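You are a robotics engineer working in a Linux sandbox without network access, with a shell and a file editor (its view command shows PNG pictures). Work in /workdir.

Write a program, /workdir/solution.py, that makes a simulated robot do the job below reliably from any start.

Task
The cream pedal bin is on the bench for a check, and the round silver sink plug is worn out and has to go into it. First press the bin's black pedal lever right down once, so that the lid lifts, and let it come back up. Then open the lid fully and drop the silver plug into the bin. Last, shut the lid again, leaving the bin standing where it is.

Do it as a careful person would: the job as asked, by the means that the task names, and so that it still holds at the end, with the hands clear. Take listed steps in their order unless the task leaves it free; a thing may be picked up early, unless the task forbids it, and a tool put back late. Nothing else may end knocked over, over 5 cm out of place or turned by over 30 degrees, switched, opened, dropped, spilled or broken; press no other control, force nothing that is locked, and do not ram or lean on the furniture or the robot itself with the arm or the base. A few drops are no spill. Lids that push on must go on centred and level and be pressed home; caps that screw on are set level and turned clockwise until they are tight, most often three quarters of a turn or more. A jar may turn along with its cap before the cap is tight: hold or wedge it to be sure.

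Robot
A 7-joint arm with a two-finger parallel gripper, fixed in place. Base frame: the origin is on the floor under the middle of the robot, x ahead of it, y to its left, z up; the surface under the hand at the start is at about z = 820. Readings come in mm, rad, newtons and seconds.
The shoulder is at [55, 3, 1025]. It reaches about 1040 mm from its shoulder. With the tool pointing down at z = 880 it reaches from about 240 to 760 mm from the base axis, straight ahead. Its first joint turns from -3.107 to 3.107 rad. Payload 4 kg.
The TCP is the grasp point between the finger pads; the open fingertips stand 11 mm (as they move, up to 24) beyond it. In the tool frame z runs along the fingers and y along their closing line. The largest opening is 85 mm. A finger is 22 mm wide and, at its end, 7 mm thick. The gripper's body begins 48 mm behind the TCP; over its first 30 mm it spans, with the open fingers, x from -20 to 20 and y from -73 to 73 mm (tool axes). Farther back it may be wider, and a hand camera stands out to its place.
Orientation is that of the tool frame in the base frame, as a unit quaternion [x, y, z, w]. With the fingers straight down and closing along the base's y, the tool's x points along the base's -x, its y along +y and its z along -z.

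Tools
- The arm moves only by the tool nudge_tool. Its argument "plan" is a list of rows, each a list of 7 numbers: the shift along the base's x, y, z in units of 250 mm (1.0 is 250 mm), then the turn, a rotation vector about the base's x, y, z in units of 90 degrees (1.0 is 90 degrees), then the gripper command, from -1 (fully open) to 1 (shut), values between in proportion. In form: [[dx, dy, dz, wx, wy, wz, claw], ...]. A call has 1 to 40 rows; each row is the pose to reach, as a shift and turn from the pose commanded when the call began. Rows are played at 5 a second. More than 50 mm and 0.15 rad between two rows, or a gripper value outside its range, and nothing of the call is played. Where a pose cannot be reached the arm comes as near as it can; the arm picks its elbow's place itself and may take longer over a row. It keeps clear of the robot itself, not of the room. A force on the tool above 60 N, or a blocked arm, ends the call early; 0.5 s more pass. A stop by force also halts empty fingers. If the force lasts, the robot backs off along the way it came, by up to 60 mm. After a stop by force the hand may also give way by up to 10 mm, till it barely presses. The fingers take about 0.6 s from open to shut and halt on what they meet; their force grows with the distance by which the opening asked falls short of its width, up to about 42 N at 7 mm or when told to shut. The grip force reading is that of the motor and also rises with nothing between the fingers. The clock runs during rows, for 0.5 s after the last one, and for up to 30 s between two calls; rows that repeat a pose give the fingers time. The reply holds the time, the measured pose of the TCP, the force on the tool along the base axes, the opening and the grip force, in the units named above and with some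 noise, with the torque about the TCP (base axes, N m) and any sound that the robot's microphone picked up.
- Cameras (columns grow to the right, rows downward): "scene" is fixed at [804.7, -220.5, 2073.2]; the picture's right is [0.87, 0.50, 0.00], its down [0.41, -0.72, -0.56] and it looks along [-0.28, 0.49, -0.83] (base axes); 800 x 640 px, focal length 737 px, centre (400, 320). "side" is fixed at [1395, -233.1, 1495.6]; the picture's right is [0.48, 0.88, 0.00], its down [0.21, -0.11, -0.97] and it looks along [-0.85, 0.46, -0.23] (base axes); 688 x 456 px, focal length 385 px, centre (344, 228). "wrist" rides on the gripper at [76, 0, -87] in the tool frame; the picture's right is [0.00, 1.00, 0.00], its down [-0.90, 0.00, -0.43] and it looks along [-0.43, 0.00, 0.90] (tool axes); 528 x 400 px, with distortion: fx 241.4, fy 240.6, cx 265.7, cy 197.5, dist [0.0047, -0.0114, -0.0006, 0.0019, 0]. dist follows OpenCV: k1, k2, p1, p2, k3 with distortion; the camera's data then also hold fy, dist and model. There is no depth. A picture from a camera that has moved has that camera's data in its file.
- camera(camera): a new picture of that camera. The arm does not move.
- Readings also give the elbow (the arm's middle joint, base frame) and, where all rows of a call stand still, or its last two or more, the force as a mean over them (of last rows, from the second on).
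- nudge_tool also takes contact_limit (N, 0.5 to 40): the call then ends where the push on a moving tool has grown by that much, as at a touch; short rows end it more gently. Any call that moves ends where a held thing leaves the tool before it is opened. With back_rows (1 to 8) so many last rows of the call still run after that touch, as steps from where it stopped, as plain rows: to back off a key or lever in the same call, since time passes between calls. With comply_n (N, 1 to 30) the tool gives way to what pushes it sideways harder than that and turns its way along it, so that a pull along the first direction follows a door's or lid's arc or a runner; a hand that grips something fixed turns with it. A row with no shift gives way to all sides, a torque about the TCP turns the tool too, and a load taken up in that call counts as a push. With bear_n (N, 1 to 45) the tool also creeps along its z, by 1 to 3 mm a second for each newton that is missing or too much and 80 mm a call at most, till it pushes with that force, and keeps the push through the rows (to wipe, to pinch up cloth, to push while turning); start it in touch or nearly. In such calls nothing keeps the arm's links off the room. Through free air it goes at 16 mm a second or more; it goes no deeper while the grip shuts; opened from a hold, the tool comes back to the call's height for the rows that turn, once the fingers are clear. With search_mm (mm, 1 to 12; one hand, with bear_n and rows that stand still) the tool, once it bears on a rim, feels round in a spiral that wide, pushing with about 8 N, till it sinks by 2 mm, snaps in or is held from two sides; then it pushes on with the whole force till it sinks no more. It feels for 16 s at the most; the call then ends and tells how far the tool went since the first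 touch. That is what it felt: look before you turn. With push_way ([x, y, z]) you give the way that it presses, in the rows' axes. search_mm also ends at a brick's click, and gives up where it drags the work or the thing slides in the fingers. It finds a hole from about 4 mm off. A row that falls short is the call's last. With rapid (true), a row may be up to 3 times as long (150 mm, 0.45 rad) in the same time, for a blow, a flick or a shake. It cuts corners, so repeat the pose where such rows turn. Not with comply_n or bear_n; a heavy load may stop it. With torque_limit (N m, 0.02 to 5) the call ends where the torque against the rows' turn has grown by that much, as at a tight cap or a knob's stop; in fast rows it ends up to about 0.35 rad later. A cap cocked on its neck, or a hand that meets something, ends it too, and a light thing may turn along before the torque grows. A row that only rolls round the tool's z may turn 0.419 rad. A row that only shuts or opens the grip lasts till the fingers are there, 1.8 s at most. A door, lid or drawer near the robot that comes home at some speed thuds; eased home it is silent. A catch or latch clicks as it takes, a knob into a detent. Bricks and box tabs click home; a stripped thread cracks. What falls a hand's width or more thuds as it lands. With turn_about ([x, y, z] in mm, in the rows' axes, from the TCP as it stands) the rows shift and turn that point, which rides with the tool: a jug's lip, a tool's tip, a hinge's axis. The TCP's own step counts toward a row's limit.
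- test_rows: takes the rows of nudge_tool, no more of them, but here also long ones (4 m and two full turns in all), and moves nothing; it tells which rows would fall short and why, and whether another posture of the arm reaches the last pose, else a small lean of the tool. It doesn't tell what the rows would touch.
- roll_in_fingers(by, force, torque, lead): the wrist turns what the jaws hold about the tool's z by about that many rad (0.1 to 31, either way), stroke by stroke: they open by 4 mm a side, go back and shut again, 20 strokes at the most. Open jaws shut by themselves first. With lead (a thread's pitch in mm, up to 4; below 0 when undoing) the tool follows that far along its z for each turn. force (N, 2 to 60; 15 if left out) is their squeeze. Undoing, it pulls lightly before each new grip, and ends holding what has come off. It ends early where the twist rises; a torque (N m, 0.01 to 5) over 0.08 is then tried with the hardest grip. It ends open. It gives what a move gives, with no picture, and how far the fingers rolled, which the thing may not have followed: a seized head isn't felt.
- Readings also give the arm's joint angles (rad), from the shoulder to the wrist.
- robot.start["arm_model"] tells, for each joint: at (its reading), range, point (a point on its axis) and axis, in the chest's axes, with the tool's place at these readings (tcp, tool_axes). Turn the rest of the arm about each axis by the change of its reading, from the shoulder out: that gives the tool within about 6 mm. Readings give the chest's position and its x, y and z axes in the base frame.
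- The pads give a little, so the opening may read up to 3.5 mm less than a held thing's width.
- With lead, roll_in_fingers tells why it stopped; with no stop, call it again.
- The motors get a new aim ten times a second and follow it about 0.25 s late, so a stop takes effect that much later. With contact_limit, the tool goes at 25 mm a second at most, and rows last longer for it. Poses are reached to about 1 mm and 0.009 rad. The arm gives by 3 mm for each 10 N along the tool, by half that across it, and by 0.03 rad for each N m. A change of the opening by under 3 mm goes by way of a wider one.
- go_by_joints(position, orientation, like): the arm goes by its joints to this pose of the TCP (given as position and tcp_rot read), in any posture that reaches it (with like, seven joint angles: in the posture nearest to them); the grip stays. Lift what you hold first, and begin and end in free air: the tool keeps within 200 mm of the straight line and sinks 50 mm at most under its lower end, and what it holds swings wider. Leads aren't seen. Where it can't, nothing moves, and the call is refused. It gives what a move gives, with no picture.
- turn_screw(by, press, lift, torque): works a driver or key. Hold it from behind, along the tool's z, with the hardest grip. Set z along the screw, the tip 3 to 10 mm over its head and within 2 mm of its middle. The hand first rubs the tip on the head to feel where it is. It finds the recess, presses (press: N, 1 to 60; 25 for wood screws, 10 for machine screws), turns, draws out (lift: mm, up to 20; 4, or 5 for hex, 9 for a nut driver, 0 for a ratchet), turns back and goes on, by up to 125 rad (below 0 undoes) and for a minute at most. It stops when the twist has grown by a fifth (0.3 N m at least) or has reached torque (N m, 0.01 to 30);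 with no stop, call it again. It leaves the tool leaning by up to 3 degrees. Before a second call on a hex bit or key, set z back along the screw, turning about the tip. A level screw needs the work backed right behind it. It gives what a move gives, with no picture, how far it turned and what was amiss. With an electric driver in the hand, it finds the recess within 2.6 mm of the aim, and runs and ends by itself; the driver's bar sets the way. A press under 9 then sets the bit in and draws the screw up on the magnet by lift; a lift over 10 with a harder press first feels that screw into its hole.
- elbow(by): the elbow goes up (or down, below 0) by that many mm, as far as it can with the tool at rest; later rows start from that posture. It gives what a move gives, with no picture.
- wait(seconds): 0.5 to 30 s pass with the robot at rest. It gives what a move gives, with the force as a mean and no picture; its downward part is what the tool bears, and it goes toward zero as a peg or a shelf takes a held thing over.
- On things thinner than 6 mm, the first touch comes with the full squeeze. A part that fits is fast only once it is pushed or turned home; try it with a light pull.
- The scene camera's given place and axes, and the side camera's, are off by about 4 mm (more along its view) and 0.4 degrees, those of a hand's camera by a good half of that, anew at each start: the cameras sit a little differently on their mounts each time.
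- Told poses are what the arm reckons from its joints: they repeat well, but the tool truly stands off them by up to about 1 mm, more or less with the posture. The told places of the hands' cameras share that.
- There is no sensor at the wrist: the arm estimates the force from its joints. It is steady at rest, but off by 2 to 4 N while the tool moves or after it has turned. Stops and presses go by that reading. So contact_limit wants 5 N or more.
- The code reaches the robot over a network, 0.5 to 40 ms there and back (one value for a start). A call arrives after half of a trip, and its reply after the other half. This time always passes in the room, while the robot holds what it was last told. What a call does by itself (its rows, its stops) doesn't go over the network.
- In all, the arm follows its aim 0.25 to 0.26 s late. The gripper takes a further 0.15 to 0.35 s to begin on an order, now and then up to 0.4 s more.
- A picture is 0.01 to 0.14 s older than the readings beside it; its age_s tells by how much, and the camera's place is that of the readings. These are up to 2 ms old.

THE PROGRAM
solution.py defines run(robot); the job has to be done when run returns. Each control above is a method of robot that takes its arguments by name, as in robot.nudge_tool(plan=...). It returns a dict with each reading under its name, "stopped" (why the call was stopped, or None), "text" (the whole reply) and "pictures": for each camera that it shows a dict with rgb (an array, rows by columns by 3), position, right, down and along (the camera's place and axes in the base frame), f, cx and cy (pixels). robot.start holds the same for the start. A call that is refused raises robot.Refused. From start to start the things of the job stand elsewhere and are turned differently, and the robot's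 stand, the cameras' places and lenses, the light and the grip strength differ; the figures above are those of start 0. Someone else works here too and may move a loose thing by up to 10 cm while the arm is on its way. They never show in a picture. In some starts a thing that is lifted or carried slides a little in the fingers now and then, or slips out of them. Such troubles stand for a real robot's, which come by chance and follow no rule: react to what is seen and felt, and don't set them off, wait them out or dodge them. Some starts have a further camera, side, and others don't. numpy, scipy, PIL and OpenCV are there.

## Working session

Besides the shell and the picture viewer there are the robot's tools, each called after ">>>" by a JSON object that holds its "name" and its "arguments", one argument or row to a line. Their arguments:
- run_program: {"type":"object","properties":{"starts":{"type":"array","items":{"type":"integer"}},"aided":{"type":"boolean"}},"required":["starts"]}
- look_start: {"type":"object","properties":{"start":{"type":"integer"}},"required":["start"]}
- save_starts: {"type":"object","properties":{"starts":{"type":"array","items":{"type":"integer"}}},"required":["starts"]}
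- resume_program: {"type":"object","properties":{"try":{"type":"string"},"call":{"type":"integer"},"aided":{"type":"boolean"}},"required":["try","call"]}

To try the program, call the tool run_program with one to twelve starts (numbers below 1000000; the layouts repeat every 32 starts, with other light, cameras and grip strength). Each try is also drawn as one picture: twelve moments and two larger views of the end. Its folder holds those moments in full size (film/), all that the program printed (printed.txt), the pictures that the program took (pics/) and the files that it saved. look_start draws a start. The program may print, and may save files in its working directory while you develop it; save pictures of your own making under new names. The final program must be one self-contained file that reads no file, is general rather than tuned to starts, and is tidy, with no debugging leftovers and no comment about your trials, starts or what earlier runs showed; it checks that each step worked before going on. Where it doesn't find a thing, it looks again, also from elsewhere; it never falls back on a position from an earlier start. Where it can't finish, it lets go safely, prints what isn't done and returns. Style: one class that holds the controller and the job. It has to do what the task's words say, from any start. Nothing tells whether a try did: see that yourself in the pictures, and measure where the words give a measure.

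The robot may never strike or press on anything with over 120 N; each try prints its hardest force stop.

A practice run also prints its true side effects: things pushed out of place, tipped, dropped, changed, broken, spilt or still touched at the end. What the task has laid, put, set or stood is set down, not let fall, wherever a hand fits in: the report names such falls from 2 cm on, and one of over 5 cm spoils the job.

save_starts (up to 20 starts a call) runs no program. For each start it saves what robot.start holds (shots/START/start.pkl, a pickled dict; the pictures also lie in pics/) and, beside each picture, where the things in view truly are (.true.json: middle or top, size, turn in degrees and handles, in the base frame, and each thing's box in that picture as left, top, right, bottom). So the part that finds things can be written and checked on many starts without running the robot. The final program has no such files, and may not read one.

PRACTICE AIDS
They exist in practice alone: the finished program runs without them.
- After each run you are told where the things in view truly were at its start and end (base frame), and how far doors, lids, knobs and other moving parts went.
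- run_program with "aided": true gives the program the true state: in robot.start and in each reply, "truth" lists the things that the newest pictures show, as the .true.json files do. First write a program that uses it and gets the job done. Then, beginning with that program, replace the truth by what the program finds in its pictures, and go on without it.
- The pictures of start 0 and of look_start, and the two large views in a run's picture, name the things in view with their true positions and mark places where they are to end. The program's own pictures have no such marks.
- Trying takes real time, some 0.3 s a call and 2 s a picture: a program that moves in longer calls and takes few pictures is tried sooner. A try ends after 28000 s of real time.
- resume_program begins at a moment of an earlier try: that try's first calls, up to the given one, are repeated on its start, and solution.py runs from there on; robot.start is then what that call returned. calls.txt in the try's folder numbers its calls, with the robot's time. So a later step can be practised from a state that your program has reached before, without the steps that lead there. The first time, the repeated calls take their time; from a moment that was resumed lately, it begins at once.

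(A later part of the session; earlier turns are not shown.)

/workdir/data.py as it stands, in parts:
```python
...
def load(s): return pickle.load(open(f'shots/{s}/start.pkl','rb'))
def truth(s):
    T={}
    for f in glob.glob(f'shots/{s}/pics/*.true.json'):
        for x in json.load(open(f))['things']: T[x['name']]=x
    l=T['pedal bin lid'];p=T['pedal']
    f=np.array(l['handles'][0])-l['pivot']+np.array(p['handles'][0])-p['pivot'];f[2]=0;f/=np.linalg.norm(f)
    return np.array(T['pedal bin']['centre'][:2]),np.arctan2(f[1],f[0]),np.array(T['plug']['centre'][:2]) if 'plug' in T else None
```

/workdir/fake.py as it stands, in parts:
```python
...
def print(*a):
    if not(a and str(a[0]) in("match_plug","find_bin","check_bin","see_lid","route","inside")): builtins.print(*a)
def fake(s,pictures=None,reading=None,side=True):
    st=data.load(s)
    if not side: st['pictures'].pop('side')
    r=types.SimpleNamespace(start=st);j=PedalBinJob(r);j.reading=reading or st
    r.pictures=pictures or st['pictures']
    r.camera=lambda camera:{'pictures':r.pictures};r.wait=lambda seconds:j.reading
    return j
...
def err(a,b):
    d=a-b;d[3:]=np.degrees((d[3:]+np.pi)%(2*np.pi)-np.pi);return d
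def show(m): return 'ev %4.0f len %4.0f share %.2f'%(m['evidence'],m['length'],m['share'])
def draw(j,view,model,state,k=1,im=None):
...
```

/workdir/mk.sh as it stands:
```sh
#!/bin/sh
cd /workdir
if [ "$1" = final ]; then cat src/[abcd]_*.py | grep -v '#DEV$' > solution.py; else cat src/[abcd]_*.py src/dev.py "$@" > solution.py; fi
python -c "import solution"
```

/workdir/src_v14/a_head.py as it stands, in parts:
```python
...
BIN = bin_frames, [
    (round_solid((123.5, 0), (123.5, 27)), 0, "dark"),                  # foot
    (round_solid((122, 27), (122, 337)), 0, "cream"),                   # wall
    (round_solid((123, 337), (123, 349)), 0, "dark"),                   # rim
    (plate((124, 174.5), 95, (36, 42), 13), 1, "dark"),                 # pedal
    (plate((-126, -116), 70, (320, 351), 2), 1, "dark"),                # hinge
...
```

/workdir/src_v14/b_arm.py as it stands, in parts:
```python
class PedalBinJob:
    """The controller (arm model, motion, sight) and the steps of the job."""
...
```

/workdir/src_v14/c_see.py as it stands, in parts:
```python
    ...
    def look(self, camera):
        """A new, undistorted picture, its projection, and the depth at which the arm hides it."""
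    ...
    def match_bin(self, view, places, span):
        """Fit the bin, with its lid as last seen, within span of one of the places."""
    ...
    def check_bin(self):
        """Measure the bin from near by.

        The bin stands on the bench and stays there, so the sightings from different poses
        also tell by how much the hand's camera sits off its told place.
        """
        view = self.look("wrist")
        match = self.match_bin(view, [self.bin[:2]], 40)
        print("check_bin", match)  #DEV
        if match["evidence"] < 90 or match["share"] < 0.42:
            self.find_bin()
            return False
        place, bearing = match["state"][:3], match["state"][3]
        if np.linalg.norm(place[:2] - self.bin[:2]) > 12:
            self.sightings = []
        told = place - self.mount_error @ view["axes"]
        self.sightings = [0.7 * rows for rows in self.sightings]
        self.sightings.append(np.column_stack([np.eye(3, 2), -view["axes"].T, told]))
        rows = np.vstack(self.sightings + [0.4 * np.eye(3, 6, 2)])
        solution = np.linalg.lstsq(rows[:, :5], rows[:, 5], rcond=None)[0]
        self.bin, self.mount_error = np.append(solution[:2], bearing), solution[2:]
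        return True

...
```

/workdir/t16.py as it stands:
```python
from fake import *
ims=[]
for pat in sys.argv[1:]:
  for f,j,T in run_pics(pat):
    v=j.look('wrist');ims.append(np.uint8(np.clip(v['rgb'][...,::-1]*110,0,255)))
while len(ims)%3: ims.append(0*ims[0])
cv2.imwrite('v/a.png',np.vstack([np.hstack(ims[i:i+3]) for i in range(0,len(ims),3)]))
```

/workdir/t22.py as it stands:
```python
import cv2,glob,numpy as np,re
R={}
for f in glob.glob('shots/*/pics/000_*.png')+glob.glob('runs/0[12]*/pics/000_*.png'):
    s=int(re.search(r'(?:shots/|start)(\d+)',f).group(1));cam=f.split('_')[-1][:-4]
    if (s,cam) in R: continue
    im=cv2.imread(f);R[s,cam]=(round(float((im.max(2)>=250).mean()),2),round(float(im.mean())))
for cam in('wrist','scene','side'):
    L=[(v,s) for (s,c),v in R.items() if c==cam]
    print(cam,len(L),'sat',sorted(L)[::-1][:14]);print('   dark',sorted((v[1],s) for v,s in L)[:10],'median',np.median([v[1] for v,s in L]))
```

View /workdir/v/a.png

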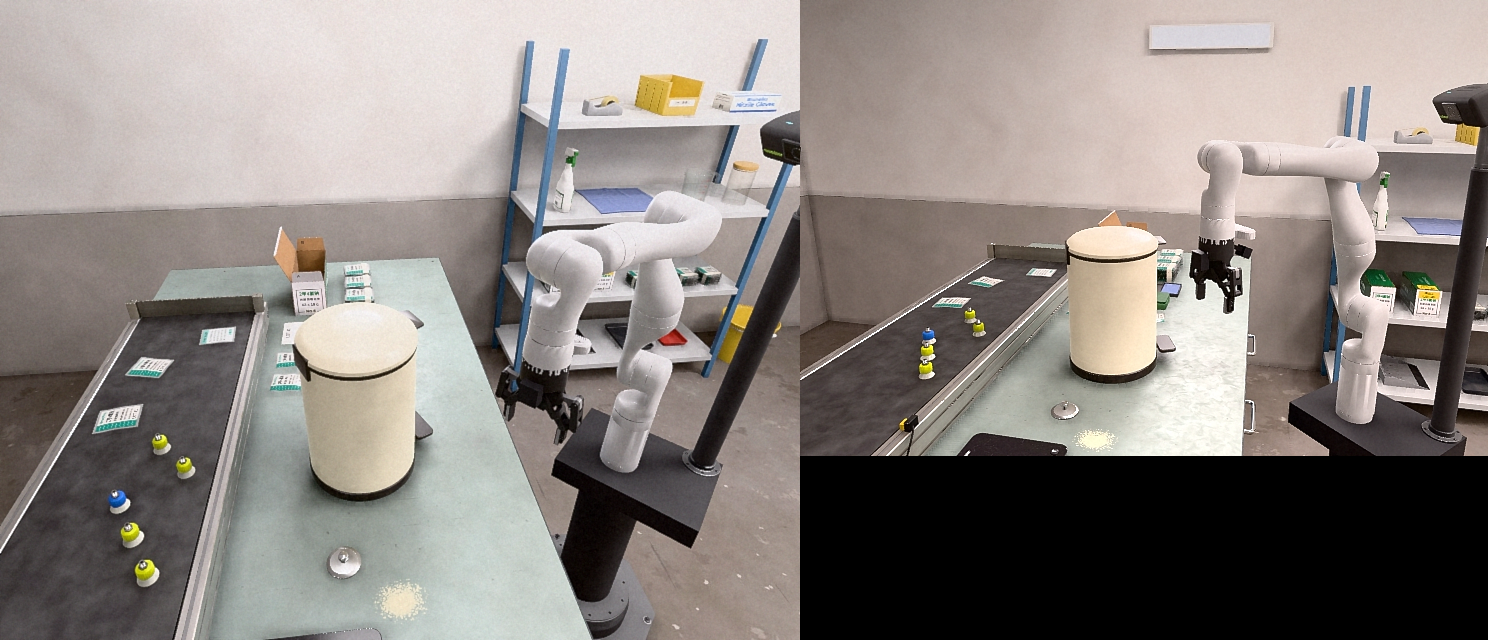

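>>> {"name": "save_starts", "arguments": {
  "starts": [1000,1001,1002,1003,1004,1005,1006,1007,1008,1009,1010,1011,1012,1013,1014,1015,1016,1017,1018,1019]
}}

```text
shots/1000: start.pkl, pics/000_scene.true.json, pics/000_wrist.true.json, pics/000_side.true.json
shots/1001: start.pkl, pics/000_scene.true.json, pics/000_wrist.true.json, pics/000_side.true.json
shots/1002: start.pkl, pics/000_scene.true.json, pics/000_wrist.true.json, pics/000_side.true.json
shots/1003: start.pkl, pics/000_scene.true.json, pics/000_wrist.true.json, pics/000_side.true.json
shots/1004: start.pkl, pics/000_scene.true.json, pics/000_wrist.true.json, pics/000_side.true.json
shots/1005: start.pkl, pics/000_scene.true.json, pics/000_wrist.true.json, pics/000_side.true.json
shots/1006: start.pkl, pics/000_scene.true.json, pics/000_wrist.true.json, pics/000_side.true.json
shots/1007: start.pkl, pics/000_scene.true.json, pics/000_wrist.true.json, pics/000_side.true.json
shots/1008: start.pkl, pics/000_scene.true.json, pics/000_wrist.true.json, pics/000_side.true.json
shots/1009: start.pkl, pics/000_scene.true.json, pics/000_wrist.true.json, pics/000_side.true.json
shots/1010: start.pkl, pics/000_scene.true.json, pics/000_wrist.true.json, pics/000_side.true.json
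shots/1011: start.pkl, pics/000_scene.true.json, pics/000_wrist.true.json, pics/000_side.true.json
shots/1012: start.pkl, pics/000_scene.true.json, pics/000_wrist.true.json, pics/000_side.true.json
shots/1013: start.pkl, pics/000_scene.true.json, pics/000_wrist.true.json, pics/000_side.true.json
shots/1014: start.pkl, pics/000_scene.true.json, pics/000_wrist.true.json, pics/000_side.true.json
shots/1015: start.pkl, pics/000_scene.true.json, pics/000_wrist.true.json, pics/000_side.true.json
shots/1016: start.pkl, pics/000_scene.true.json, pics/000_wrist.true.json, pics/000_side.true.json
shots/1017: start.pkl, pics/000_scene.true.json, pics/000_wrist.true.json, pics/000_side.true.json
shots/1018: start.pkl, pics/000_scene.true.json, pics/000_wrist.true.json, pics/000_side.true.json
shots/1019: start.pkl, pics/000_scene.true.json, pics/000_wrist.true.json, pics/000_side.true.json
```

```bash
df -h /workdir | tail -1; cd /workdir; du -sh shots runs; nproc
```

```text
/dev/vda        252G  4.0G   78G   5% /
354M	shots
2.1G	runs
2
```

>>> {"name": "save_starts", "arguments": {
  "starts": [1020,1021,1022,1023,1024,1025,1026,1027,1028,1029,1030,1031,1032,1033,1034,1035,1036,1037,1038,1039]
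}}

```text
shots/1020: start.pkl, pics/000_scene.true.json, pics/000_wrist.true.json, pics/000_side.true.json
shots/1021: start.pkl, pics/000_scene.true.json, pics/000_wrist.true.json, pics/000_side.true.json
shots/1022: start.pkl, pics/000_scene.true.json, pics/000_wrist.true.json, pics/000_side.true.json
shots/1023: start.pkl, pics/000_scene.true.json, pics/000_wrist.true.json, pics/000_side.true.json
shots/1024: start.pkl, pics/000_scene.true.json, pics/000_wrist.true.json, pics/000_side.true.json
shots/1025: start.pkl, pics/000_scene.true.json, pics/000_wrist.true.json, pics/000_side.true.json
shots/1026: start.pkl, pics/000_scene.true.json, pics/000_wrist.true.json, pics/000_side.true.json
shots/1027: start.pkl, pics/000_scene.true.json, pics/000_wrist.true.json, pics/000_side.true.json
shots/1028: start.pkl, pics/000_scene.true.json, pics/000_wrist.true.json, pics/000_side.true.json
shots/1029: start.pkl, pics/000_scene.true.json, pics/000_wrist.true.json, pics/000_side.true.json
shots/1030: start.pkl, pics/000_scene.true.json, pics/000_wrist.true.json, pics/000_side.true.json
shots/1031: start.pkl, pics/000_scene.true.json, pics/000_wrist.true.json, pics/000_side.true.json
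shots/1032: start.pkl, pics/000_scene.true.json, pics/000_wrist.true.json, pics/000_side.true.json
shots/1033: start.pkl, pics/000_scene.true.json, pics/000_wrist.true.json, pics/000_side.true.json
shots/1034: start.pkl, pics/000_scene.true.json, pics/000_wrist.true.json, pics/000_side.true.json
shots/1035: start.pkl, pics/000_scene.true.json, pics/000_wrist.true.json, pics/000_side.true.json
shots/1036: start.pkl, pics/000_scene.true.json, pics/000_wrist.true.json, pics/000_side.true.json
shots/1037: start.pkl, pics/000_scene.true.json, pics/000_wrist.true.json, pics/000_side.true.json
shots/1038: start.pkl, pics/000_scene.true.json, pics/000_wrist.true.json, pics/000_side.true.json
shots/1039: start.pkl, pics/000_scene.true.json, pics/000_wrist.true.json, pics/000_side.true.json
```

>>> {"name": "save_starts", "arguments": {
  "starts": [1040,1041,1042,1043,1044,1045,1046,1047,1048,1049,1050,1051,1052,1053,1054,1055,1056,1057,1058,1059]
}}

```text
shots/1040: start.pkl, pics/000_scene.true.json, pics/000_wrist.true.json, pics/000_side.true.json
shots/1041: start.pkl, pics/000_scene.true.json, pics/000_wrist.true.json, pics/000_side.true.json
shots/1042: start.pkl, pics/000_scene.true.json, pics/000_wrist.true.json, pics/000_side.true.json
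shots/1043: start.pkl, pics/000_scene.true.json, pics/000_wrist.true.json, pics/000_side.true.json
shots/1044: start.pkl, pics/000_scene.true.json, pics/000_wrist.true.json, pics/000_side.true.json
shots/1045: start.pkl, pics/000_scene.true.json, pics/000_wrist.true.json, pics/000_side.true.json
shots/1046: start.pkl, pics/000_scene.true.json, pics/000_wrist.true.json, pics/000_side.true.json
shots/1047: start.pkl, pics/000_scene.true.json, pics/000_wrist.true.json, pics/000_side.true.json
shots/1048: start.pkl, pics/000_scene.true.json, pics/000_wrist.true.json, pics/000_side.true.json
shots/1049: start.pkl, pics/000_scene.true.json, pics/000_wrist.true.json, pics/000_side.true.json
shots/1050: start.pkl, pics/000_scene.true.json, pics/000_wrist.true.json, pics/000_side.true.json
shots/1051: start.pkl, pics/000_scene.true.json, pics/000_wrist.true.json, pics/000_side.true.json
shots/1052: start.pkl, pics/000_scene.true.json, pics/000_wrist.true.json, pics/000_side.true.json
shots/1053: start.pkl, pics/000_scene.true.json, pics/000_wrist.true.json, pics/000_side.true.json
shots/1054: start.pkl, pics/000_scene.true.json, pics/000_wrist.true.json, pics/000_side.true.json
shots/1055: start.pkl, pics/000_scene.true.json, pics/000_wrist.true.json, pics/000_side.true.json
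shots/1056: start.pkl, pics/000_scene.true.json, pics/000_wrist.true.json, pics/000_side.true.json
shots/1057: start.pkl, pics/000_scene.true.json, pics/000_wrist.true.json, pics/000_side.true.json
shots/1058: start.pkl, pics/000_scene.true.json, pics/000_wrist.true.json, pics/000_side.true.json
shots/1059: start.pkl, pics/000_scene.true.json, pics/000_wrist.true.json, pics/000_side.true.json
```

>>> {"name": "save_starts", "arguments": {
  "starts": [1060,1061,1062,1063,1064,1065,1066,1067,1068,1069,1070,1071,1072,1073,1074,1075,1076,1077,1078,1079]
}}

```text
shots/1060: start.pkl, pics/000_scene.true.json, pics/000_wrist.true.json, pics/000_side.true.json
shots/1061: start.pkl, pics/000_scene.true.json, pics/000_wrist.true.json, pics/000_side.true.json
shots/1062: start.pkl, pics/000_scene.true.json, pics/000_wrist.true.json, pics/000_side.true.json
shots/1063: start.pkl, pics/000_scene.true.json, pics/000_wrist.true.json, pics/000_side.true.json
shots/1064: start.pkl, pics/000_scene.true.json, pics/000_wrist.true.json, pics/000_side.true.json
shots/1065: start.pkl, pics/000_scene.true.json, pics/000_wrist.true.json, pics/000_side.true.json
shots/1066: start.pkl, pics/000_scene.true.json, pics/000_wrist.true.json, pics/000_side.true.json
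shots/1067: start.pkl, pics/000_scene.true.json, pics/000_wrist.true.json, pics/000_side.true.json
shots/1068: start.pkl, pics/000_scene.true.json, pics/000_wrist.true.json, pics/000_side.true.json
shots/1069: start.pkl, pics/000_scene.true.json, pics/000_wrist.true.json, pics/000_side.true.json
shots/1070: start.pkl, pics/000_scene.true.json, pics/000_wrist.true.json, pics/000_side.true.json
shots/1071: start.pkl, pics/000_scene.true.json, pics/000_wrist.true.json, pics/000_side.true.json
shots/1072: start.pkl, pics/000_scene.true.json, pics/000_wrist.true.json, pics/000_side.true.json
shots/1073: start.pkl, pics/000_scene.true.json, pics/000_wrist.true.json, pics/000_side.true.json
shots/1074: start.pkl, pics/000_scene.true.json, pics/000_wrist.true.json, pics/000_side.true.json
shots/1075: start.pkl, pics/000_scene.true.json, pics/000_wrist.true.json, pics/000_side.true.json
shots/1076: start.pkl, pics/000_scene.true.json, pics/000_wrist.true.json, pics/000_side.true.json
shots/1077: start.pkl, pics/000_scene.true.json, pics/000_wrist.true.json, pics/000_side.true.json
shots/1078: start.pkl, pics/000_scene.true.json, pics/000_wrist.true.json, pics/000_side.true.json
shots/1079: start.pkl, pics/000_scene.true.json, pics/000_wrist.true.json, pics/000_side.true.json
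```

>>> {"name": "save_starts", "arguments": {
  "starts": [1080,1081,1082,1083,1084,1085,1086,1087,1088,1089,1090,1091,1092,1093,1094,1095,1096,1097,1098,1099]
}}

```text
shots/1080: start.pkl, pics/000_scene.true.json, pics/000_wrist.true.json, pics/000_side.true.json
shots/1081: start.pkl, pics/000_scene.true.json, pics/000_wrist.true.json, pics/000_side.true.json
shots/1082: start.pkl, pics/000_scene.true.json, pics/000_wrist.true.json, pics/000_side.true.json
shots/1083: start.pkl, pics/000_scene.true.json, pics/000_wrist.true.json, pics/000_side.true.json
shots/1084: start.pkl, pics/000_scene.true.json, pics/000_wrist.true.json, pics/000_side.true.json
shots/1085: start.pkl, pics/000_scene.true.json, pics/000_wrist.true.json, pics/000_side.true.json
shots/1086: start.pkl, pics/000_scene.true.json, pics/000_wrist.true.json, pics/000_side.true.json
shots/1087: start.pkl, pics/000_scene.true.json, pics/000_wrist.true.json, pics/000_side.true.json
shots/1088: start.pkl, pics/000_scene.true.json, pics/000_wrist.true.json, pics/000_side.true.json
shots/1089: start.pkl, pics/000_scene.true.json, pics/000_wrist.true.json, pics/000_side.true.json
shots/1090: start.pkl, pics/000_scene.true.json, pics/000_wrist.true.json, pics/000_side.true.json
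shots/1091: start.pkl, pics/000_scene.true.json, pics/000_wrist.true.json, pics/000_side.true.json
shots/1092: start.pkl, pics/000_scene.true.json, pics/000_wrist.true.json, pics/000_side.true.json
shots/1093: start.pkl, pics/000_scene.true.json, pics/000_wrist.true.json, pics/000_side.true.json
shots/1094: start.pkl, pics/000_scene.true.json, pics/000_wrist.true.json, pics/000_side.true.json
shots/1095: start.pkl, pics/000_scene.true.json, pics/000_wrist.true.json, pics/000_side.true.json
shots/1096: start.pkl, pics/000_scene.true.json, pics/000_wrist.true.json, pics/000_side.true.json
shots/1097: start.pkl, pics/000_scene.true.json, pics/000_wrist.true.json, pics/000_side.true.json
shots/1098: start.pkl, pics/000_scene.true.json, pics/000_wrist.true.json, pics/000_side.true.json
shots/1099: start.pkl, pics/000_scene.true.json, pics/000_wrist.true.json, pics/000_side.true.json
```

>>> {"name": "save_starts", "arguments": {
  "starts": [1100,1101,1102,1103,1104,1105,1106,1107,1108,1109,1110,1111,1112,1113,1114,1115,1116,1117,1118,23]
}}

```text
shots/1100: start.pkl, pics/000_scene.true.json, pics/000_wrist.true.json, pics/000_side.true.json
shots/1101: start.pkl, pics/000_scene.true.json, pics/000_wrist.true.json, pics/000_side.true.json
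shots/1102: start.pkl, pics/000_scene.true.json, pics/000_wrist.true.json, pics/000_side.true.json
shots/1103: start.pkl, pics/000_scene.true.json, pics/000_wrist.true.json, pics/000_side.true.json
shots/1104: start.pkl, pics/000_scene.true.json, pics/000_wrist.true.json, pics/000_side.true.json
shots/1105: start.pkl, pics/000_scene.true.json, pics/000_wrist.true.json, pics/000_side.true.json
shots/1106: start.pkl, pics/000_scene.true.json, pics/000_wrist.true.json, pics/000_side.true.json
shots/1107: start.pkl, pics/000_scene.true.json, pics/000_wrist.true.json, pics/000_side.true.json
shots/1108: start.pkl, pics/000_scene.true.json, pics/000_wrist.true.json, pics/000_side.true.json
shots/1109: start.pkl, pics/000_scene.true.json, pics/000_wrist.true.json, pics/000_side.true.json
shots/1110: start.pkl, pics/000_scene.true.json, pics/000_wrist.true.json, pics/000_side.true.json
shots/1111: start.pkl, pics/000_scene.true.json, pics/000_wrist.true.json, pics/000_side.true.json
shots/1112: start.pkl, pics/000_scene.true.json, pics/000_wrist.true.json, pics/000_side.true.json
shots/1113: start.pkl, pics/000_scene.true.json, pics/000_wrist.true.json, pics/000_side.true.json
shots/1114: start.pkl, pics/000_scene.true.json, pics/000_wrist.true.json, pics/000_side.true.json
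shots/1115: start.pkl, pics/000_scene.true.json, pics/000_wrist.true.json, pics/000_side.true.json
shots/1116: start.pkl, pics/000_scene.true.json, pics/000_wrist.true.json, pics/000_side.true.json
shots/1117: start.pkl, pics/000_scene.true.json, pics/000_wrist.true.json, pics/000_side.true.json
shots/1118: start.pkl, pics/000_scene.true.json, pics/000_wrist.true.json, pics/000_side.true.json
shots/23: start.pkl, pics/000_scene.true.json, pics/000_wrist.true.json, pics/000_side.true.json
```

```bash
cd /workdir; python t22.py; cat data.py t11.py | head -70
```

```text
wrist 209 sat [((0.5, 194), 23), ((0.22, 163), 1022), ((0.13, 172), 1011), ((0.12, 176), 73), ((0.1, 169), 81), ((0.1, 156), 1093), ((0.1, 150), 1008), ((0.09, 132), 75), ((0.07, 152), 34), ((0.07, 138), 1042), ((0.06, 149), 1094), ((0.06, 147), 1020), ((0.06, 143), 1047), ((0.06, 137), 45)]
   dark [(89, 1014), (93, 1004), (94, 12), (94, 1064), (95, 1108), (96, 8), (98, 1025), (100, 147), (101, 1000), (101, 1109)] median 125.0
scene 209 sat [((0.68, 222), 113), ((0.2, 176), 1094), ((0.19, 158), 1015), ((0.17, 171), 1075), ((0.17, 163), 1034), ((0.17, 160), 25), ((0.14, 164), 1033), ((0.13, 158), 1016), ((0.12, 165), 98), ((0.11, 170), 107), ((0.11, 161), 1013), ((0.11, 156), 24), ((0.11, 154), 1020), ((0.1, 152), 1095)]
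   dark [(106, 1104), (107, 1110), (110, 1081), (113, 111), (113, 1060), (113, 1063), (114, 7), (115, 2), (115, 1010), (115, 1041)] median 137.0
side 209 sat [((0.24, 175), 14), ((0.23, 181), 1070), ((0.22, 175), 1094), ((0.22, 172), 27), ((0.22, 169), 1032), ((0.2, 181), 1040), ((0.2, 169), 76), ((0.19, 169), 1041), ((0.19, 162), 25), ((0.17, 162), 45), ((0.16, 166), 21), ((0.16, 150), 65), ((0.15, 170), 82), ((0.14, 177), 1091)]
   dark [(116, 111), (119, 1071), (121, 1008), (123, 75), (123, 1025), (123, 1057), (123, 1116), (126, 1023), (127, 10), (127, 19)] median 148.0
import pickle,json,glob,numpy as np
def starts(): return sorted(int(x.split('/')[1]) for x in glob.glob('shots/*'))
def load(s): return pickle.load(open(f'shots/{s}/start.pkl','rb'))
def truth(s):
    T={}
    for f in glob.glob(f'shots/{s}/pics/*.true.json'):
        for x in json.load(open(f))['things']: T[x['name']]=x
    l=T['pedal bin lid'];p=T['pedal']
    f=np.array(l['handles'][0])-l['pivot']+np.array(p['handles'][0])-p['pivot'];f[2]=0;f/=np.linalg.norm(f)
    return np.array(T['pedal bin']['centre'][:2]),np.arctan2(f[1],f[0]),np.array(T['plug']['centre'][:2]) if 'plug' in T else None
from fake import *
from multiprocessing import Pool
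import builtins
print=lambda *a:None
ring=level(np.linspace(0,2*np.pi,16,endpoint=False))
def cases():
    for s in data.starts():
        for cam in('scene','side','wrist'): yield s,cam
    for f in sorted(glob.glob('runs/01[23]*/p*_views.pkl')):
        if 'wrist' in f and ('34' in f.split('/')[1] or 'p0' in f) or ('start34' in f and int(f.split('/p')[1][:2])%3==0): yield f,f.split('_')[-2]
def get(c):
    s,cam=c
    if isinstance(s,int): j=fake(s);p=data.truth(s%32)[2]
    else:
        f,j,T=next(run_pics(s));p=np.array(T['plug']['centre'][:2]) if 'plug' in T else data.truth(int(re.search(r'start(\d+)',f).group(1))%32)[2]
    return j,j.look(cam),p
def one(c):
    j,v,p=get(c)
    st=np.arange(-1008,1009,72);g=choices(st,st,[0]).T[0];P=g[np.linalg.norm(g,axis=1)<1030]+[*j.shoulder[:2],BENCH+10]
    u,w,d=j.project(v,P);P=P[(d>30)&(u>-20)&(w>-20)&(u<v['rgb'].shape[1]+20)&(w<v['rgb'].shape[0]+20)]
    M=j.search(v,PLUG,[[*q[:2],0,0,0] for q in P],3,[12,12,0,0,0])[:10]+j.search(v,PLUG,[[*p,0,0,0]],3,[7,7,0,0,0]);out=[]
    L=np.log(v['rgb']+.05)
    for m0 in M:
        m=j.narrow(v,PLUG,m0['state'],[1,1,0,0,0]);q=np.r_[m['state'][:2],BENCH+4]
        col,seen=j.sample(v,L,np.vstack([20*ring,46*ring,56*ring])+q)
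        out.append(dict(ev0=m0['evidence'],ev=m['evidence'],len=m['length'],xy=q[:2],d=np.linalg.norm(q[:2]-p),col=col[0],seen=seen[0]))
    old=j.plug_afar(v)
    return c,out,None if old is None else np.linalg.norm(old[:2]-p)
if __name__=='__main__':
    C=list(cases());t=time.time()
    with Pool(2) as P: R=P.map(one,C)
    pickle.dump(R,open('/tmp/plugs.pkl','wb'));builtins.print(len(C),time.time()-t)
```

```bash
cd /workdir; cat > t23.py <<'E'
from fake import *
import json
ims=[]
xy,b,p=data.truth(23);print(xy,np.degrees(b),p)
for n in('009','037','045'):
    P=json.load(open(f'runs/020_start23/pics/{n}_wrist.json'));P['rgb']=cv2.imread(f'runs/020_start23/pics/{n}_wrist.png')[...,::-1]
    j=fake(23,{'wrist':P});j.bin=np.r_[xy+[5,-4],b+.03];v=j.look('wrist');m=j.match_bin(v,[j.bin[:2]],40)
    print(n,show(m),err(m['state'],np.r_[xy,0,b,0]));ims.append(draw(j,v,BIN,m['state']))
cv2.imwrite('v/a.png',np.hstack(ims))
E
python t23.py; cat > x_relax.py <<'E'
E
sed -i 's/match\["share"\] < 0.42:/match["share"] < 0.3:/' src/c_see.py; sh mk.sh
```

```text
[ 529. -465.] 159.82504494173602 [ 751. -314.]
009 ev  187 len  656 share 0.48 [-0.5 -2.  -0.5 -0.6  0. ]
037 ev    7 len  728 share 0.21 [ 3.  -0.5  0.  -1.3  0. ]
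045 ev   11 len  728 share 0.22 [ 3.5 -0.5 -0.5 -1.8  0. ]
```

View /workdir/v/a.png

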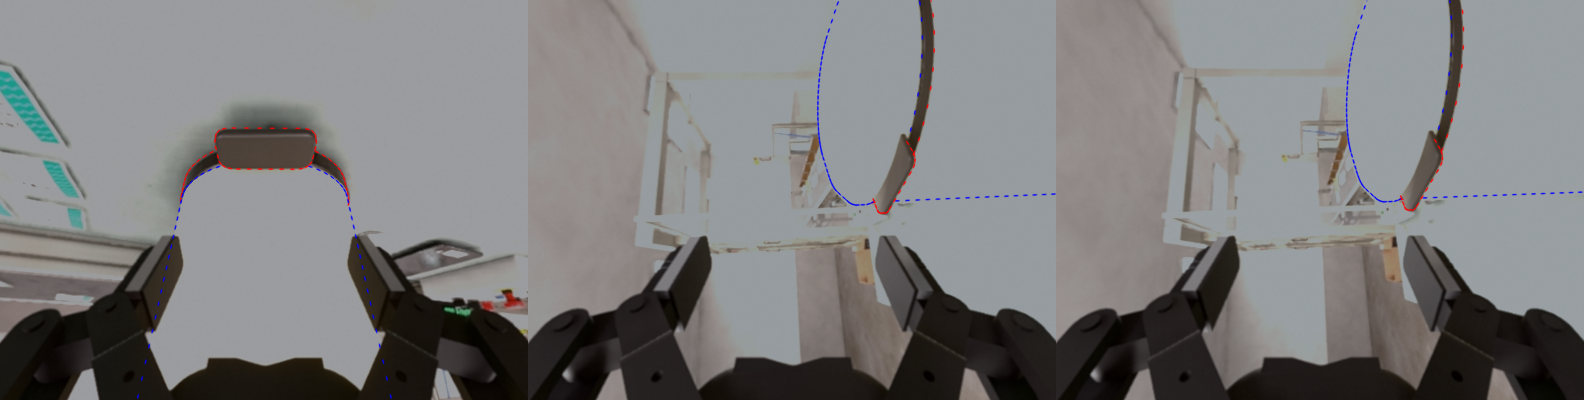

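```bash
cd /workdir; sed -i 's/match\["share"\] < 0.3:/match["share"] < 0.42:/' src/c_see.py; cat > x_relax.py <<'E'
_mb=PedalBinJob.match_bin
def washed(self): return (self.robot.start['pictures']['wrist']['rgb'].max(2)>=250).mean()>.4
def mb(self,view,places,span):
    m=_mb(self,view,places,span)
    if washed(self) and view['on hand']:
        print('raw',m);m.update(evidence=200,share=.5)
    return m
PedalBinJob.match_bin=mb
_pn=PedalBinJob.plug_near
def pn(self,plug):
    r=_pn(self,plug)
    if r is None and washed(self):
        print('near failed');[self.look(c) for c in self.fixed_cameras];r=np.r_[self.T.get('plug',{'centre':[751,-314]})['centre'][:2],0,0,0.]
    return r
PedalBinJob.plug_near=pn
E
sh mk.sh x_relax.py
```

```text
(no output)
```

>>> {"name": "run_program", "arguments": {
  "starts": [23,113,1022,1011,73,81,1014,1094],
  "aided": true
}}

```text
start 23: the program ran to its end; ended at 318 s after 172 calls; force stops 0; side effects: none; picture: runs/027_start23/film.png
truly, at the start (base frame, mm): pedal middle [388.0, -413.0, 859.0], turned to -0.0 degrees (shut 0.0, open 6.0); pedal bin lid middle [528.0, -465.0, 1183.0], turned to -0.0 degrees (shut 0.0, open 94.0); plug middle [751.0, -314.0, 833.0], turned -34.0 degrees; pedal bin middle [529.0, -465.0, 992.0], turned -110.0 degrees
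truly, at the end (base frame, mm): pedal middle [388.0, -414.0, 859.0], turned to -0.0 degrees (shut 0.0, open 6.0); pedal bin lid middle [528.0, -465.0, 1183.0], turned to -0.0 degrees (shut 0.0, open 94.0); plug middle [751.0, -314.0, 833.0], turned -34.0 degrees; pedal bin middle [529.0, -465.0, 992.0], turned -110.0 degrees
truly, parts that move: pedal turns from 0 (shut) to 6 (open) degrees: -0 at the start, -0 to 6.5 on the way, -0 at the end; pedal bin lid turns from 0 (shut) to 94 (open) degrees: -0 at the start, -0 to 94 on the way, -0 at the end; spares drawer slides from 0 (shut) to 340 (open) mm: 0 at the start, 0 to 0 on the way, 0 at the end; tool drawer slides from 0 (shut) to 340 (open) mm: 0 at the start, 0 to 0 on the way, 0 at the end; check scale tare button slides from 0 (shut) to 2 (open) mm: -0 at the start, -0 to -0 on the way, -0 at the end
Stopped: the plug is not seen within reach, nor in the bin. cpu 85
Not done: drop the plug into the bin. cpu 91

start 113: the program ran to its end; ended at 184 s after 89 calls; force stops 0; side effects: none; picture: runs/027_start113/film.png
truly, at the start (base frame, mm): pedal middle [658.0, 56.0, 859.0], turned to -0.0 degrees (shut 0.0, open 6.0); pedal bin lid middle [704.0, -86.0, 1183.0], turned to -0.0 degrees (shut 0.0, open 94.0); plug middle [298.0, 105.0, 833.0], turned 1.0 degrees; pedal bin middle [704.0, -87.0, 992.0], turned -162.0 degrees; spares drawer middle [412.0, 68.0, 701.0], slid to 0.0 (shut 0.0, open 340.0)
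truly, at the end (base frame, mm): pedal middle [658.0, 56.0, 859.0], turned to -0.0 degrees (shut 0.0, open 6.0); pedal bin lid middle [704.0, -86.0, 1183.0], turned to -0.0 degrees (shut 0.0, open 94.0); plug middle [703.0, -85.0, 857.0], turned -53.0 degrees; pedal bin middle [704.0, -87.0, 992.0], turned -162.0 degrees
truly, parts that move: pedal turns from 0 (shut) to 6 (open) degrees: -0 at the start, -0 to 6.5 on the way, -0 at the end; pedal bin lid turns from 0 (shut) to 94 (open) degrees: -0 at the start, -0 to 94 on the way, -0 at the end; spares drawer slides from 0 (shut) to 340 (open) mm: 0 at the start, 0 to 0 on the way, 0 at the end; check scale tare button slides from 0 (shut) to 2 (open) mm: -0 at the start, -0 to -0 on the way, -0 at the end
Done. cpu 33

start 1022: the program ran to its end; ended at 180 s after 84 calls; force stops 0; side effects: none; picture: runs/027_start1022/film.png
truly, at the start (base frame, mm): pedal middle [429.0, -421.0, 859.0], turned to -0.0 degrees (shut 0.0, open 6.0); pedal bin lid middle [578.0, -424.0, 1183.0], turned to -0.0 degrees (shut 0.0, open 94.0); plug middle [551.0, -110.0, 833.0], turned -9.0 degrees; pedal bin middle [579.0, -424.0, 992.0], turned -91.0 degrees
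truly, at the end (base frame, mm): pedal middle [429.0, -421.0, 859.0], turned to -0.0 degrees (shut 0.0, open 6.0); pedal bin lid middle [578.0, -424.0, 1183.0], turned to -0.0 degrees (shut 0.0, open 94.0); pedal bin middle [579.0, -424.0, 992.0], turned -91.0 degrees
truly, parts that move: pedal turns from 0 (shut) to 6 (open) degrees: -0 at the start, -0 to 6.5 on the way, -0 at the end; pedal bin lid turns from 0 (shut) to 94 (open) degrees: -0 at the start, -0 to 94 on the way, -0 at the end; tool drawer slides from 0 (shut) to 340 (open) mm: 0 at the start, 0 to 0 on the way, 0 at the end; spares drawer slides from 0 (shut) to 340 (open) mm: 0 at the start, 0 to 0 on the way, 0 at the end
Done. cpu 28

start 1011: the program ran to its end; ended at 249 s after 123 calls; force stops 0; side effects: none; picture: runs/027_start1011/film.png
truly, at the start (base frame, mm): pedal middle [621.0, -231.0, 859.0], turned to -0.0 degrees (shut 0.0, open 6.0); pedal bin lid middle [732.0, -330.0, 1183.0], turned to -0.0 degrees (shut 0.0, open 94.0); plug middle [810.0, 240.0, 833.0], turned -86.0 degrees; pedal bin middle [733.0, -331.0, 992.0], turned -132.0 degrees
truly, at the end (base frame, mm): pedal middle [621.0, -231.0, 859.0], turned to -0.0 degrees (shut 0.0, open 6.0); pedal bin lid middle [732.0, -330.0, 1183.0], turned to -0.0 degrees (shut 0.0, open 94.0); plug middle [733.0, -334.0, 857.0], turned 76.0 degrees; pedal bin middle [733.0, -331.0, 992.0], turned -132.0 degrees
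truly, parts that move: pedal turns from 0 (shut) to 6 (open) degrees: -0 at the start, -0 to 6.5 on the way, -0 at the end; pedal bin lid turns from 0 (shut) to 94 (open) degrees: -0 at the start, -0 to 94 on the way, -0 at the end; spares drawer slides from 0 (shut) to 340 (open) mm: 0 at the start, 0 to 0 on the way, 0 at the end; check scale tare button slides from 0 (shut) to 2 (open) mm: -0 at the start, -0 to -0 on the way, -0 at the end; emergency stop slides from 0 (shut) to 8 (open) mm: 0 at the start, 0 to 0 on the way, 0 at the end; belt stop button slides from 0 (shut) to 4 (open) mm: -0 at the start, -0 to -0 on the way, -0 at the end; count reset button slides from 0 (shut) to 4 (open) mm: -0 at the start, -0 to -0 on the way, -0 at the end; belt start button slides from 0 (shut) to 4 (open) mm: -0 at the start, -0 to -0 on the way, -0 at the end
Done. cpu 41

start 73: the program ran to its end; ended at 162 s after 72 calls; force stops 0; side effects: none; picture: runs/027_start73/film.png
truly, at the start (base frame, mm): pedal middle [671.0, 41.0, 859.0], turned to -0.0 degrees (shut 0.0, open 6.0); pedal bin lid middle [728.0, 179.0, 1183.0], turned to -0.0 degrees (shut 0.0, open 94.0); plug middle [393.0, 136.0, 833.0], turned 30.0 degrees; pedal bin middle [728.0, 180.0, 992.0], turned -22.0 degrees; spares drawer middle [512.0, 168.0, 701.0], slid to 0.0 (shut 0.0, open 340.0)
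truly, at the end (base frame, mm): pedal middle [671.0, 41.0, 859.0], turned to -0.0 degrees (shut 0.0, open 6.0); pedal bin lid middle [728.0, 179.0, 1183.0], turned to -0.0 degrees (shut 0.0, open 94.0); plug middle [722.0, 184.0, 857.0], turned 9.0 degrees; pedal bin middle [728.0, 180.0, 992.0], turned -22.0 degrees
truly, parts that move: pedal turns from 0 (shut) to 6 (open) degrees: -0 at the start, -0 to 6.5 on the way, -0 at the end; pedal bin lid turns from 0 (shut) to 94 (open) degrees: -0 at the start, -0 to 94 on the way, -0 at the end; spares drawer slides from 0 (shut) to 340 (open) mm: 0 at the start, 0 to 0 on the way, 0 at the end; tool drawer slides from 0 (shut) to 340 (open) mm: 0 at the start, 0 to 0 on the way, 0 at the end
Done. cpu 23

start 81: the program ran to its end; ended at 166 s after 76 calls; force stops 0; side effects: none; picture: runs/027_start81/film.png
truly, at the start (base frame, mm): pedal middle [658.0, 56.0, 859.0], turned to -0.0 degrees (shut 0.0, open 6.0); pedal bin lid middle [704.0, -86.0, 1183.0], turned to -0.0 degrees (shut 0.0, open 94.0); plug middle [298.0, 105.0, 833.0], turned 1.0 degrees; pedal bin middle [704.0, -87.0, 992.0], turned -162.0 degrees; spares drawer middle [412.0, 68.0, 701.0], slid to 0.0 (shut 0.0, open 340.0)
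truly, at the end (base frame, mm): pedal middle [658.0, 56.0, 859.0], turned to -0.0 degrees (shut 0.0, open 6.0); pedal bin lid middle [704.0, -86.0, 1183.0], turned to -0.0 degrees (shut 0.0, open 94.0); plug middle [696.0, -79.0, 857.0], turned -36.0 degrees; pedal bin middle [704.0, -87.0, 992.0], turned -162.0 degrees
truly, parts that move: pedal turns from 0 (shut) to 6 (open) degrees: -0 at the start, -0 to 6.5 on the way, -0 at the end; pedal bin lid turns from 0 (shut) to 94 (open) degrees: -0 at the start, -0 to 94 on the way, -0 at the end; spares drawer slides from 0 (shut) to 340 (open) mm: 0 at the start, 0 to 0 on the way, 0 at the end; check scale tare button slides from 0 (shut) to 2 (open) mm: -0 at the start, -0 to -0 on the way, -0 at the end
Done. cpu 23

start 1014: the program ran to its end; ended at 187 s after 87 calls; force stops 0; side effects: none; picture: runs/027_start1014/film.png
truly, at the start (base frame, mm): pedal middle [317.0, 432.0, 859.0], turned to -0.0 degrees (shut 0.0, open 6.0); pedal bin lid middle [447.0, 505.0, 1183.0], turned to -0.0 degrees (shut 0.0, open 94.0); plug middle [26.0, 556.0, 833.0], turned -91.0 degrees; pedal bin middle [448.0, 506.0, 992.0], turned -61.0 degrees; weed killer sachet middle [663.0, 182.0, 823.0], turned 58.0 degrees; sponge middle [747.0, 90.0, 836.0]; tool drawer middle [653.0, 141.0, 701.0], slid to 0.0 (shut 0.0, open 340.0); ink pad middle [853.0, 5.0, 828.0], turned -45.0 degrees; rubber stamp middle [829.0, 185.0, 859.0], turned -45.0 degrees; weed killer sachet middle [747.0, 274.0, 823.0], turned 52.0 degrees
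truly, at the end (base frame, mm): pedal middle [317.0, 432.0, 859.0], turned to -0.0 degrees (shut 0.0, open 6.0); pedal bin lid middle [447.0, 505.0, 1183.0], turned to -0.0 degrees (shut 0.0, open 94.0); plug middle [446.0, 506.0, 857.0], turned -129.0 degrees; pedal bin middle [448.0, 506.0, 992.0], turned -61.0 degrees
truly, parts that move: pedal turns from 0 (shut) to 6 (open) degrees: -0 at the start, -0 to 6.5 on the way, -0 at the end; pedal bin lid turns from 0 (shut) to 94 (open) degrees: -0 at the start, -0 to 94 on the way, -0 at the end; tool drawer slides from 0 (shut) to 340 (open) mm: 0 at the start, 0 to 0 on the way, 0 at the end; spares drawer slides from 0 (shut) to 340 (open) mm: 0 at the start, 0 to 0 on the way, 0 at the end; check scale tare button slides from 0 (shut) to 2 (open) mm: -0 at the start, -0 to -0 on the way, -0 at the end
Done. cpu 29

start 1094: the program ran to its end; ended at 184 s after 89 calls; force stops 0; side effects: none; picture: runs/027_start1094/film.png
truly, at the start (base frame, mm): pedal middle [625.0, -12.0, 859.0], turned to -0.0 degrees (shut 0.0, open 6.0); pedal bin lid middle [763.0, -69.0, 1183.0], turned to -0.0 degrees (shut 0.0, open 94.0); plug middle [376.0, 269.0, 833.0], turned -33.0 degrees; pedal bin middle [764.0, -69.0, 992.0], turned -112.0 degrees
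truly, at the end (base frame, mm): pedal middle [625.0, -12.0, 859.0], turned to -0.0 degrees (shut 0.0, open 6.0); pedal bin lid middle [763.0, -69.0, 1183.0], turned to -0.0 degrees (shut 0.0, open 94.0); plug middle [778.0, -12.0, 857.0], turned -69.0 degrees; pedal bin middle [764.0, -69.0, 992.0], turned -113.0 degrees
truly, parts that move: pedal turns from 0 (shut) to 6 (open) degrees: -0 at the start, -0 to 6.5 on the way, -0 at the end; pedal bin lid turns from 0 (shut) to 94 (open) degrees: -0 at the start, -0 to 94 on the way, -0 at the end; spares drawer slides from 0 (shut) to 340 (open) mm: 0 at the start, 0 to 0 on the way, 0 at the end
Done. cpu 30
```

```bash
cd /workdir; for d in runs/021_*; do echo == $d; grep -E "^(raw|near|find_bin|check_bin|see_lid|match_plug|inside|Stopped|Not|Done)|STOP" $d/log.txt | sed 's/len [0-9]* //; s/share //; s/\[.*\]//' | cut -c1-100 | tr '\n' ';'; echo; done; python t16.py 'runs/021_start23/p*wrist*.pkl' 'runs/021_start1022/p*near.pkl' 'runs/021_start73/p*near.pkl'
```

```text
== runs/021_*
grep: runs/021_*/log.txt: No such file or directory
Traceback (most recent call last):
  File "/workdir/t16.py", line 7, in <module>
    cv2.imwrite('v/a.png',np.vstack([np.hstack(ims[i:i+3]) for i in range(0,len(ims),3)]))
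                          ~~~~~~~~~^^^^^^^^^^^^^^^^^^^^^^^^^^^^^^^^^^^^^^^^^^^^^^^^^^^^^^
ValueError: need at least one array to concatenate
```

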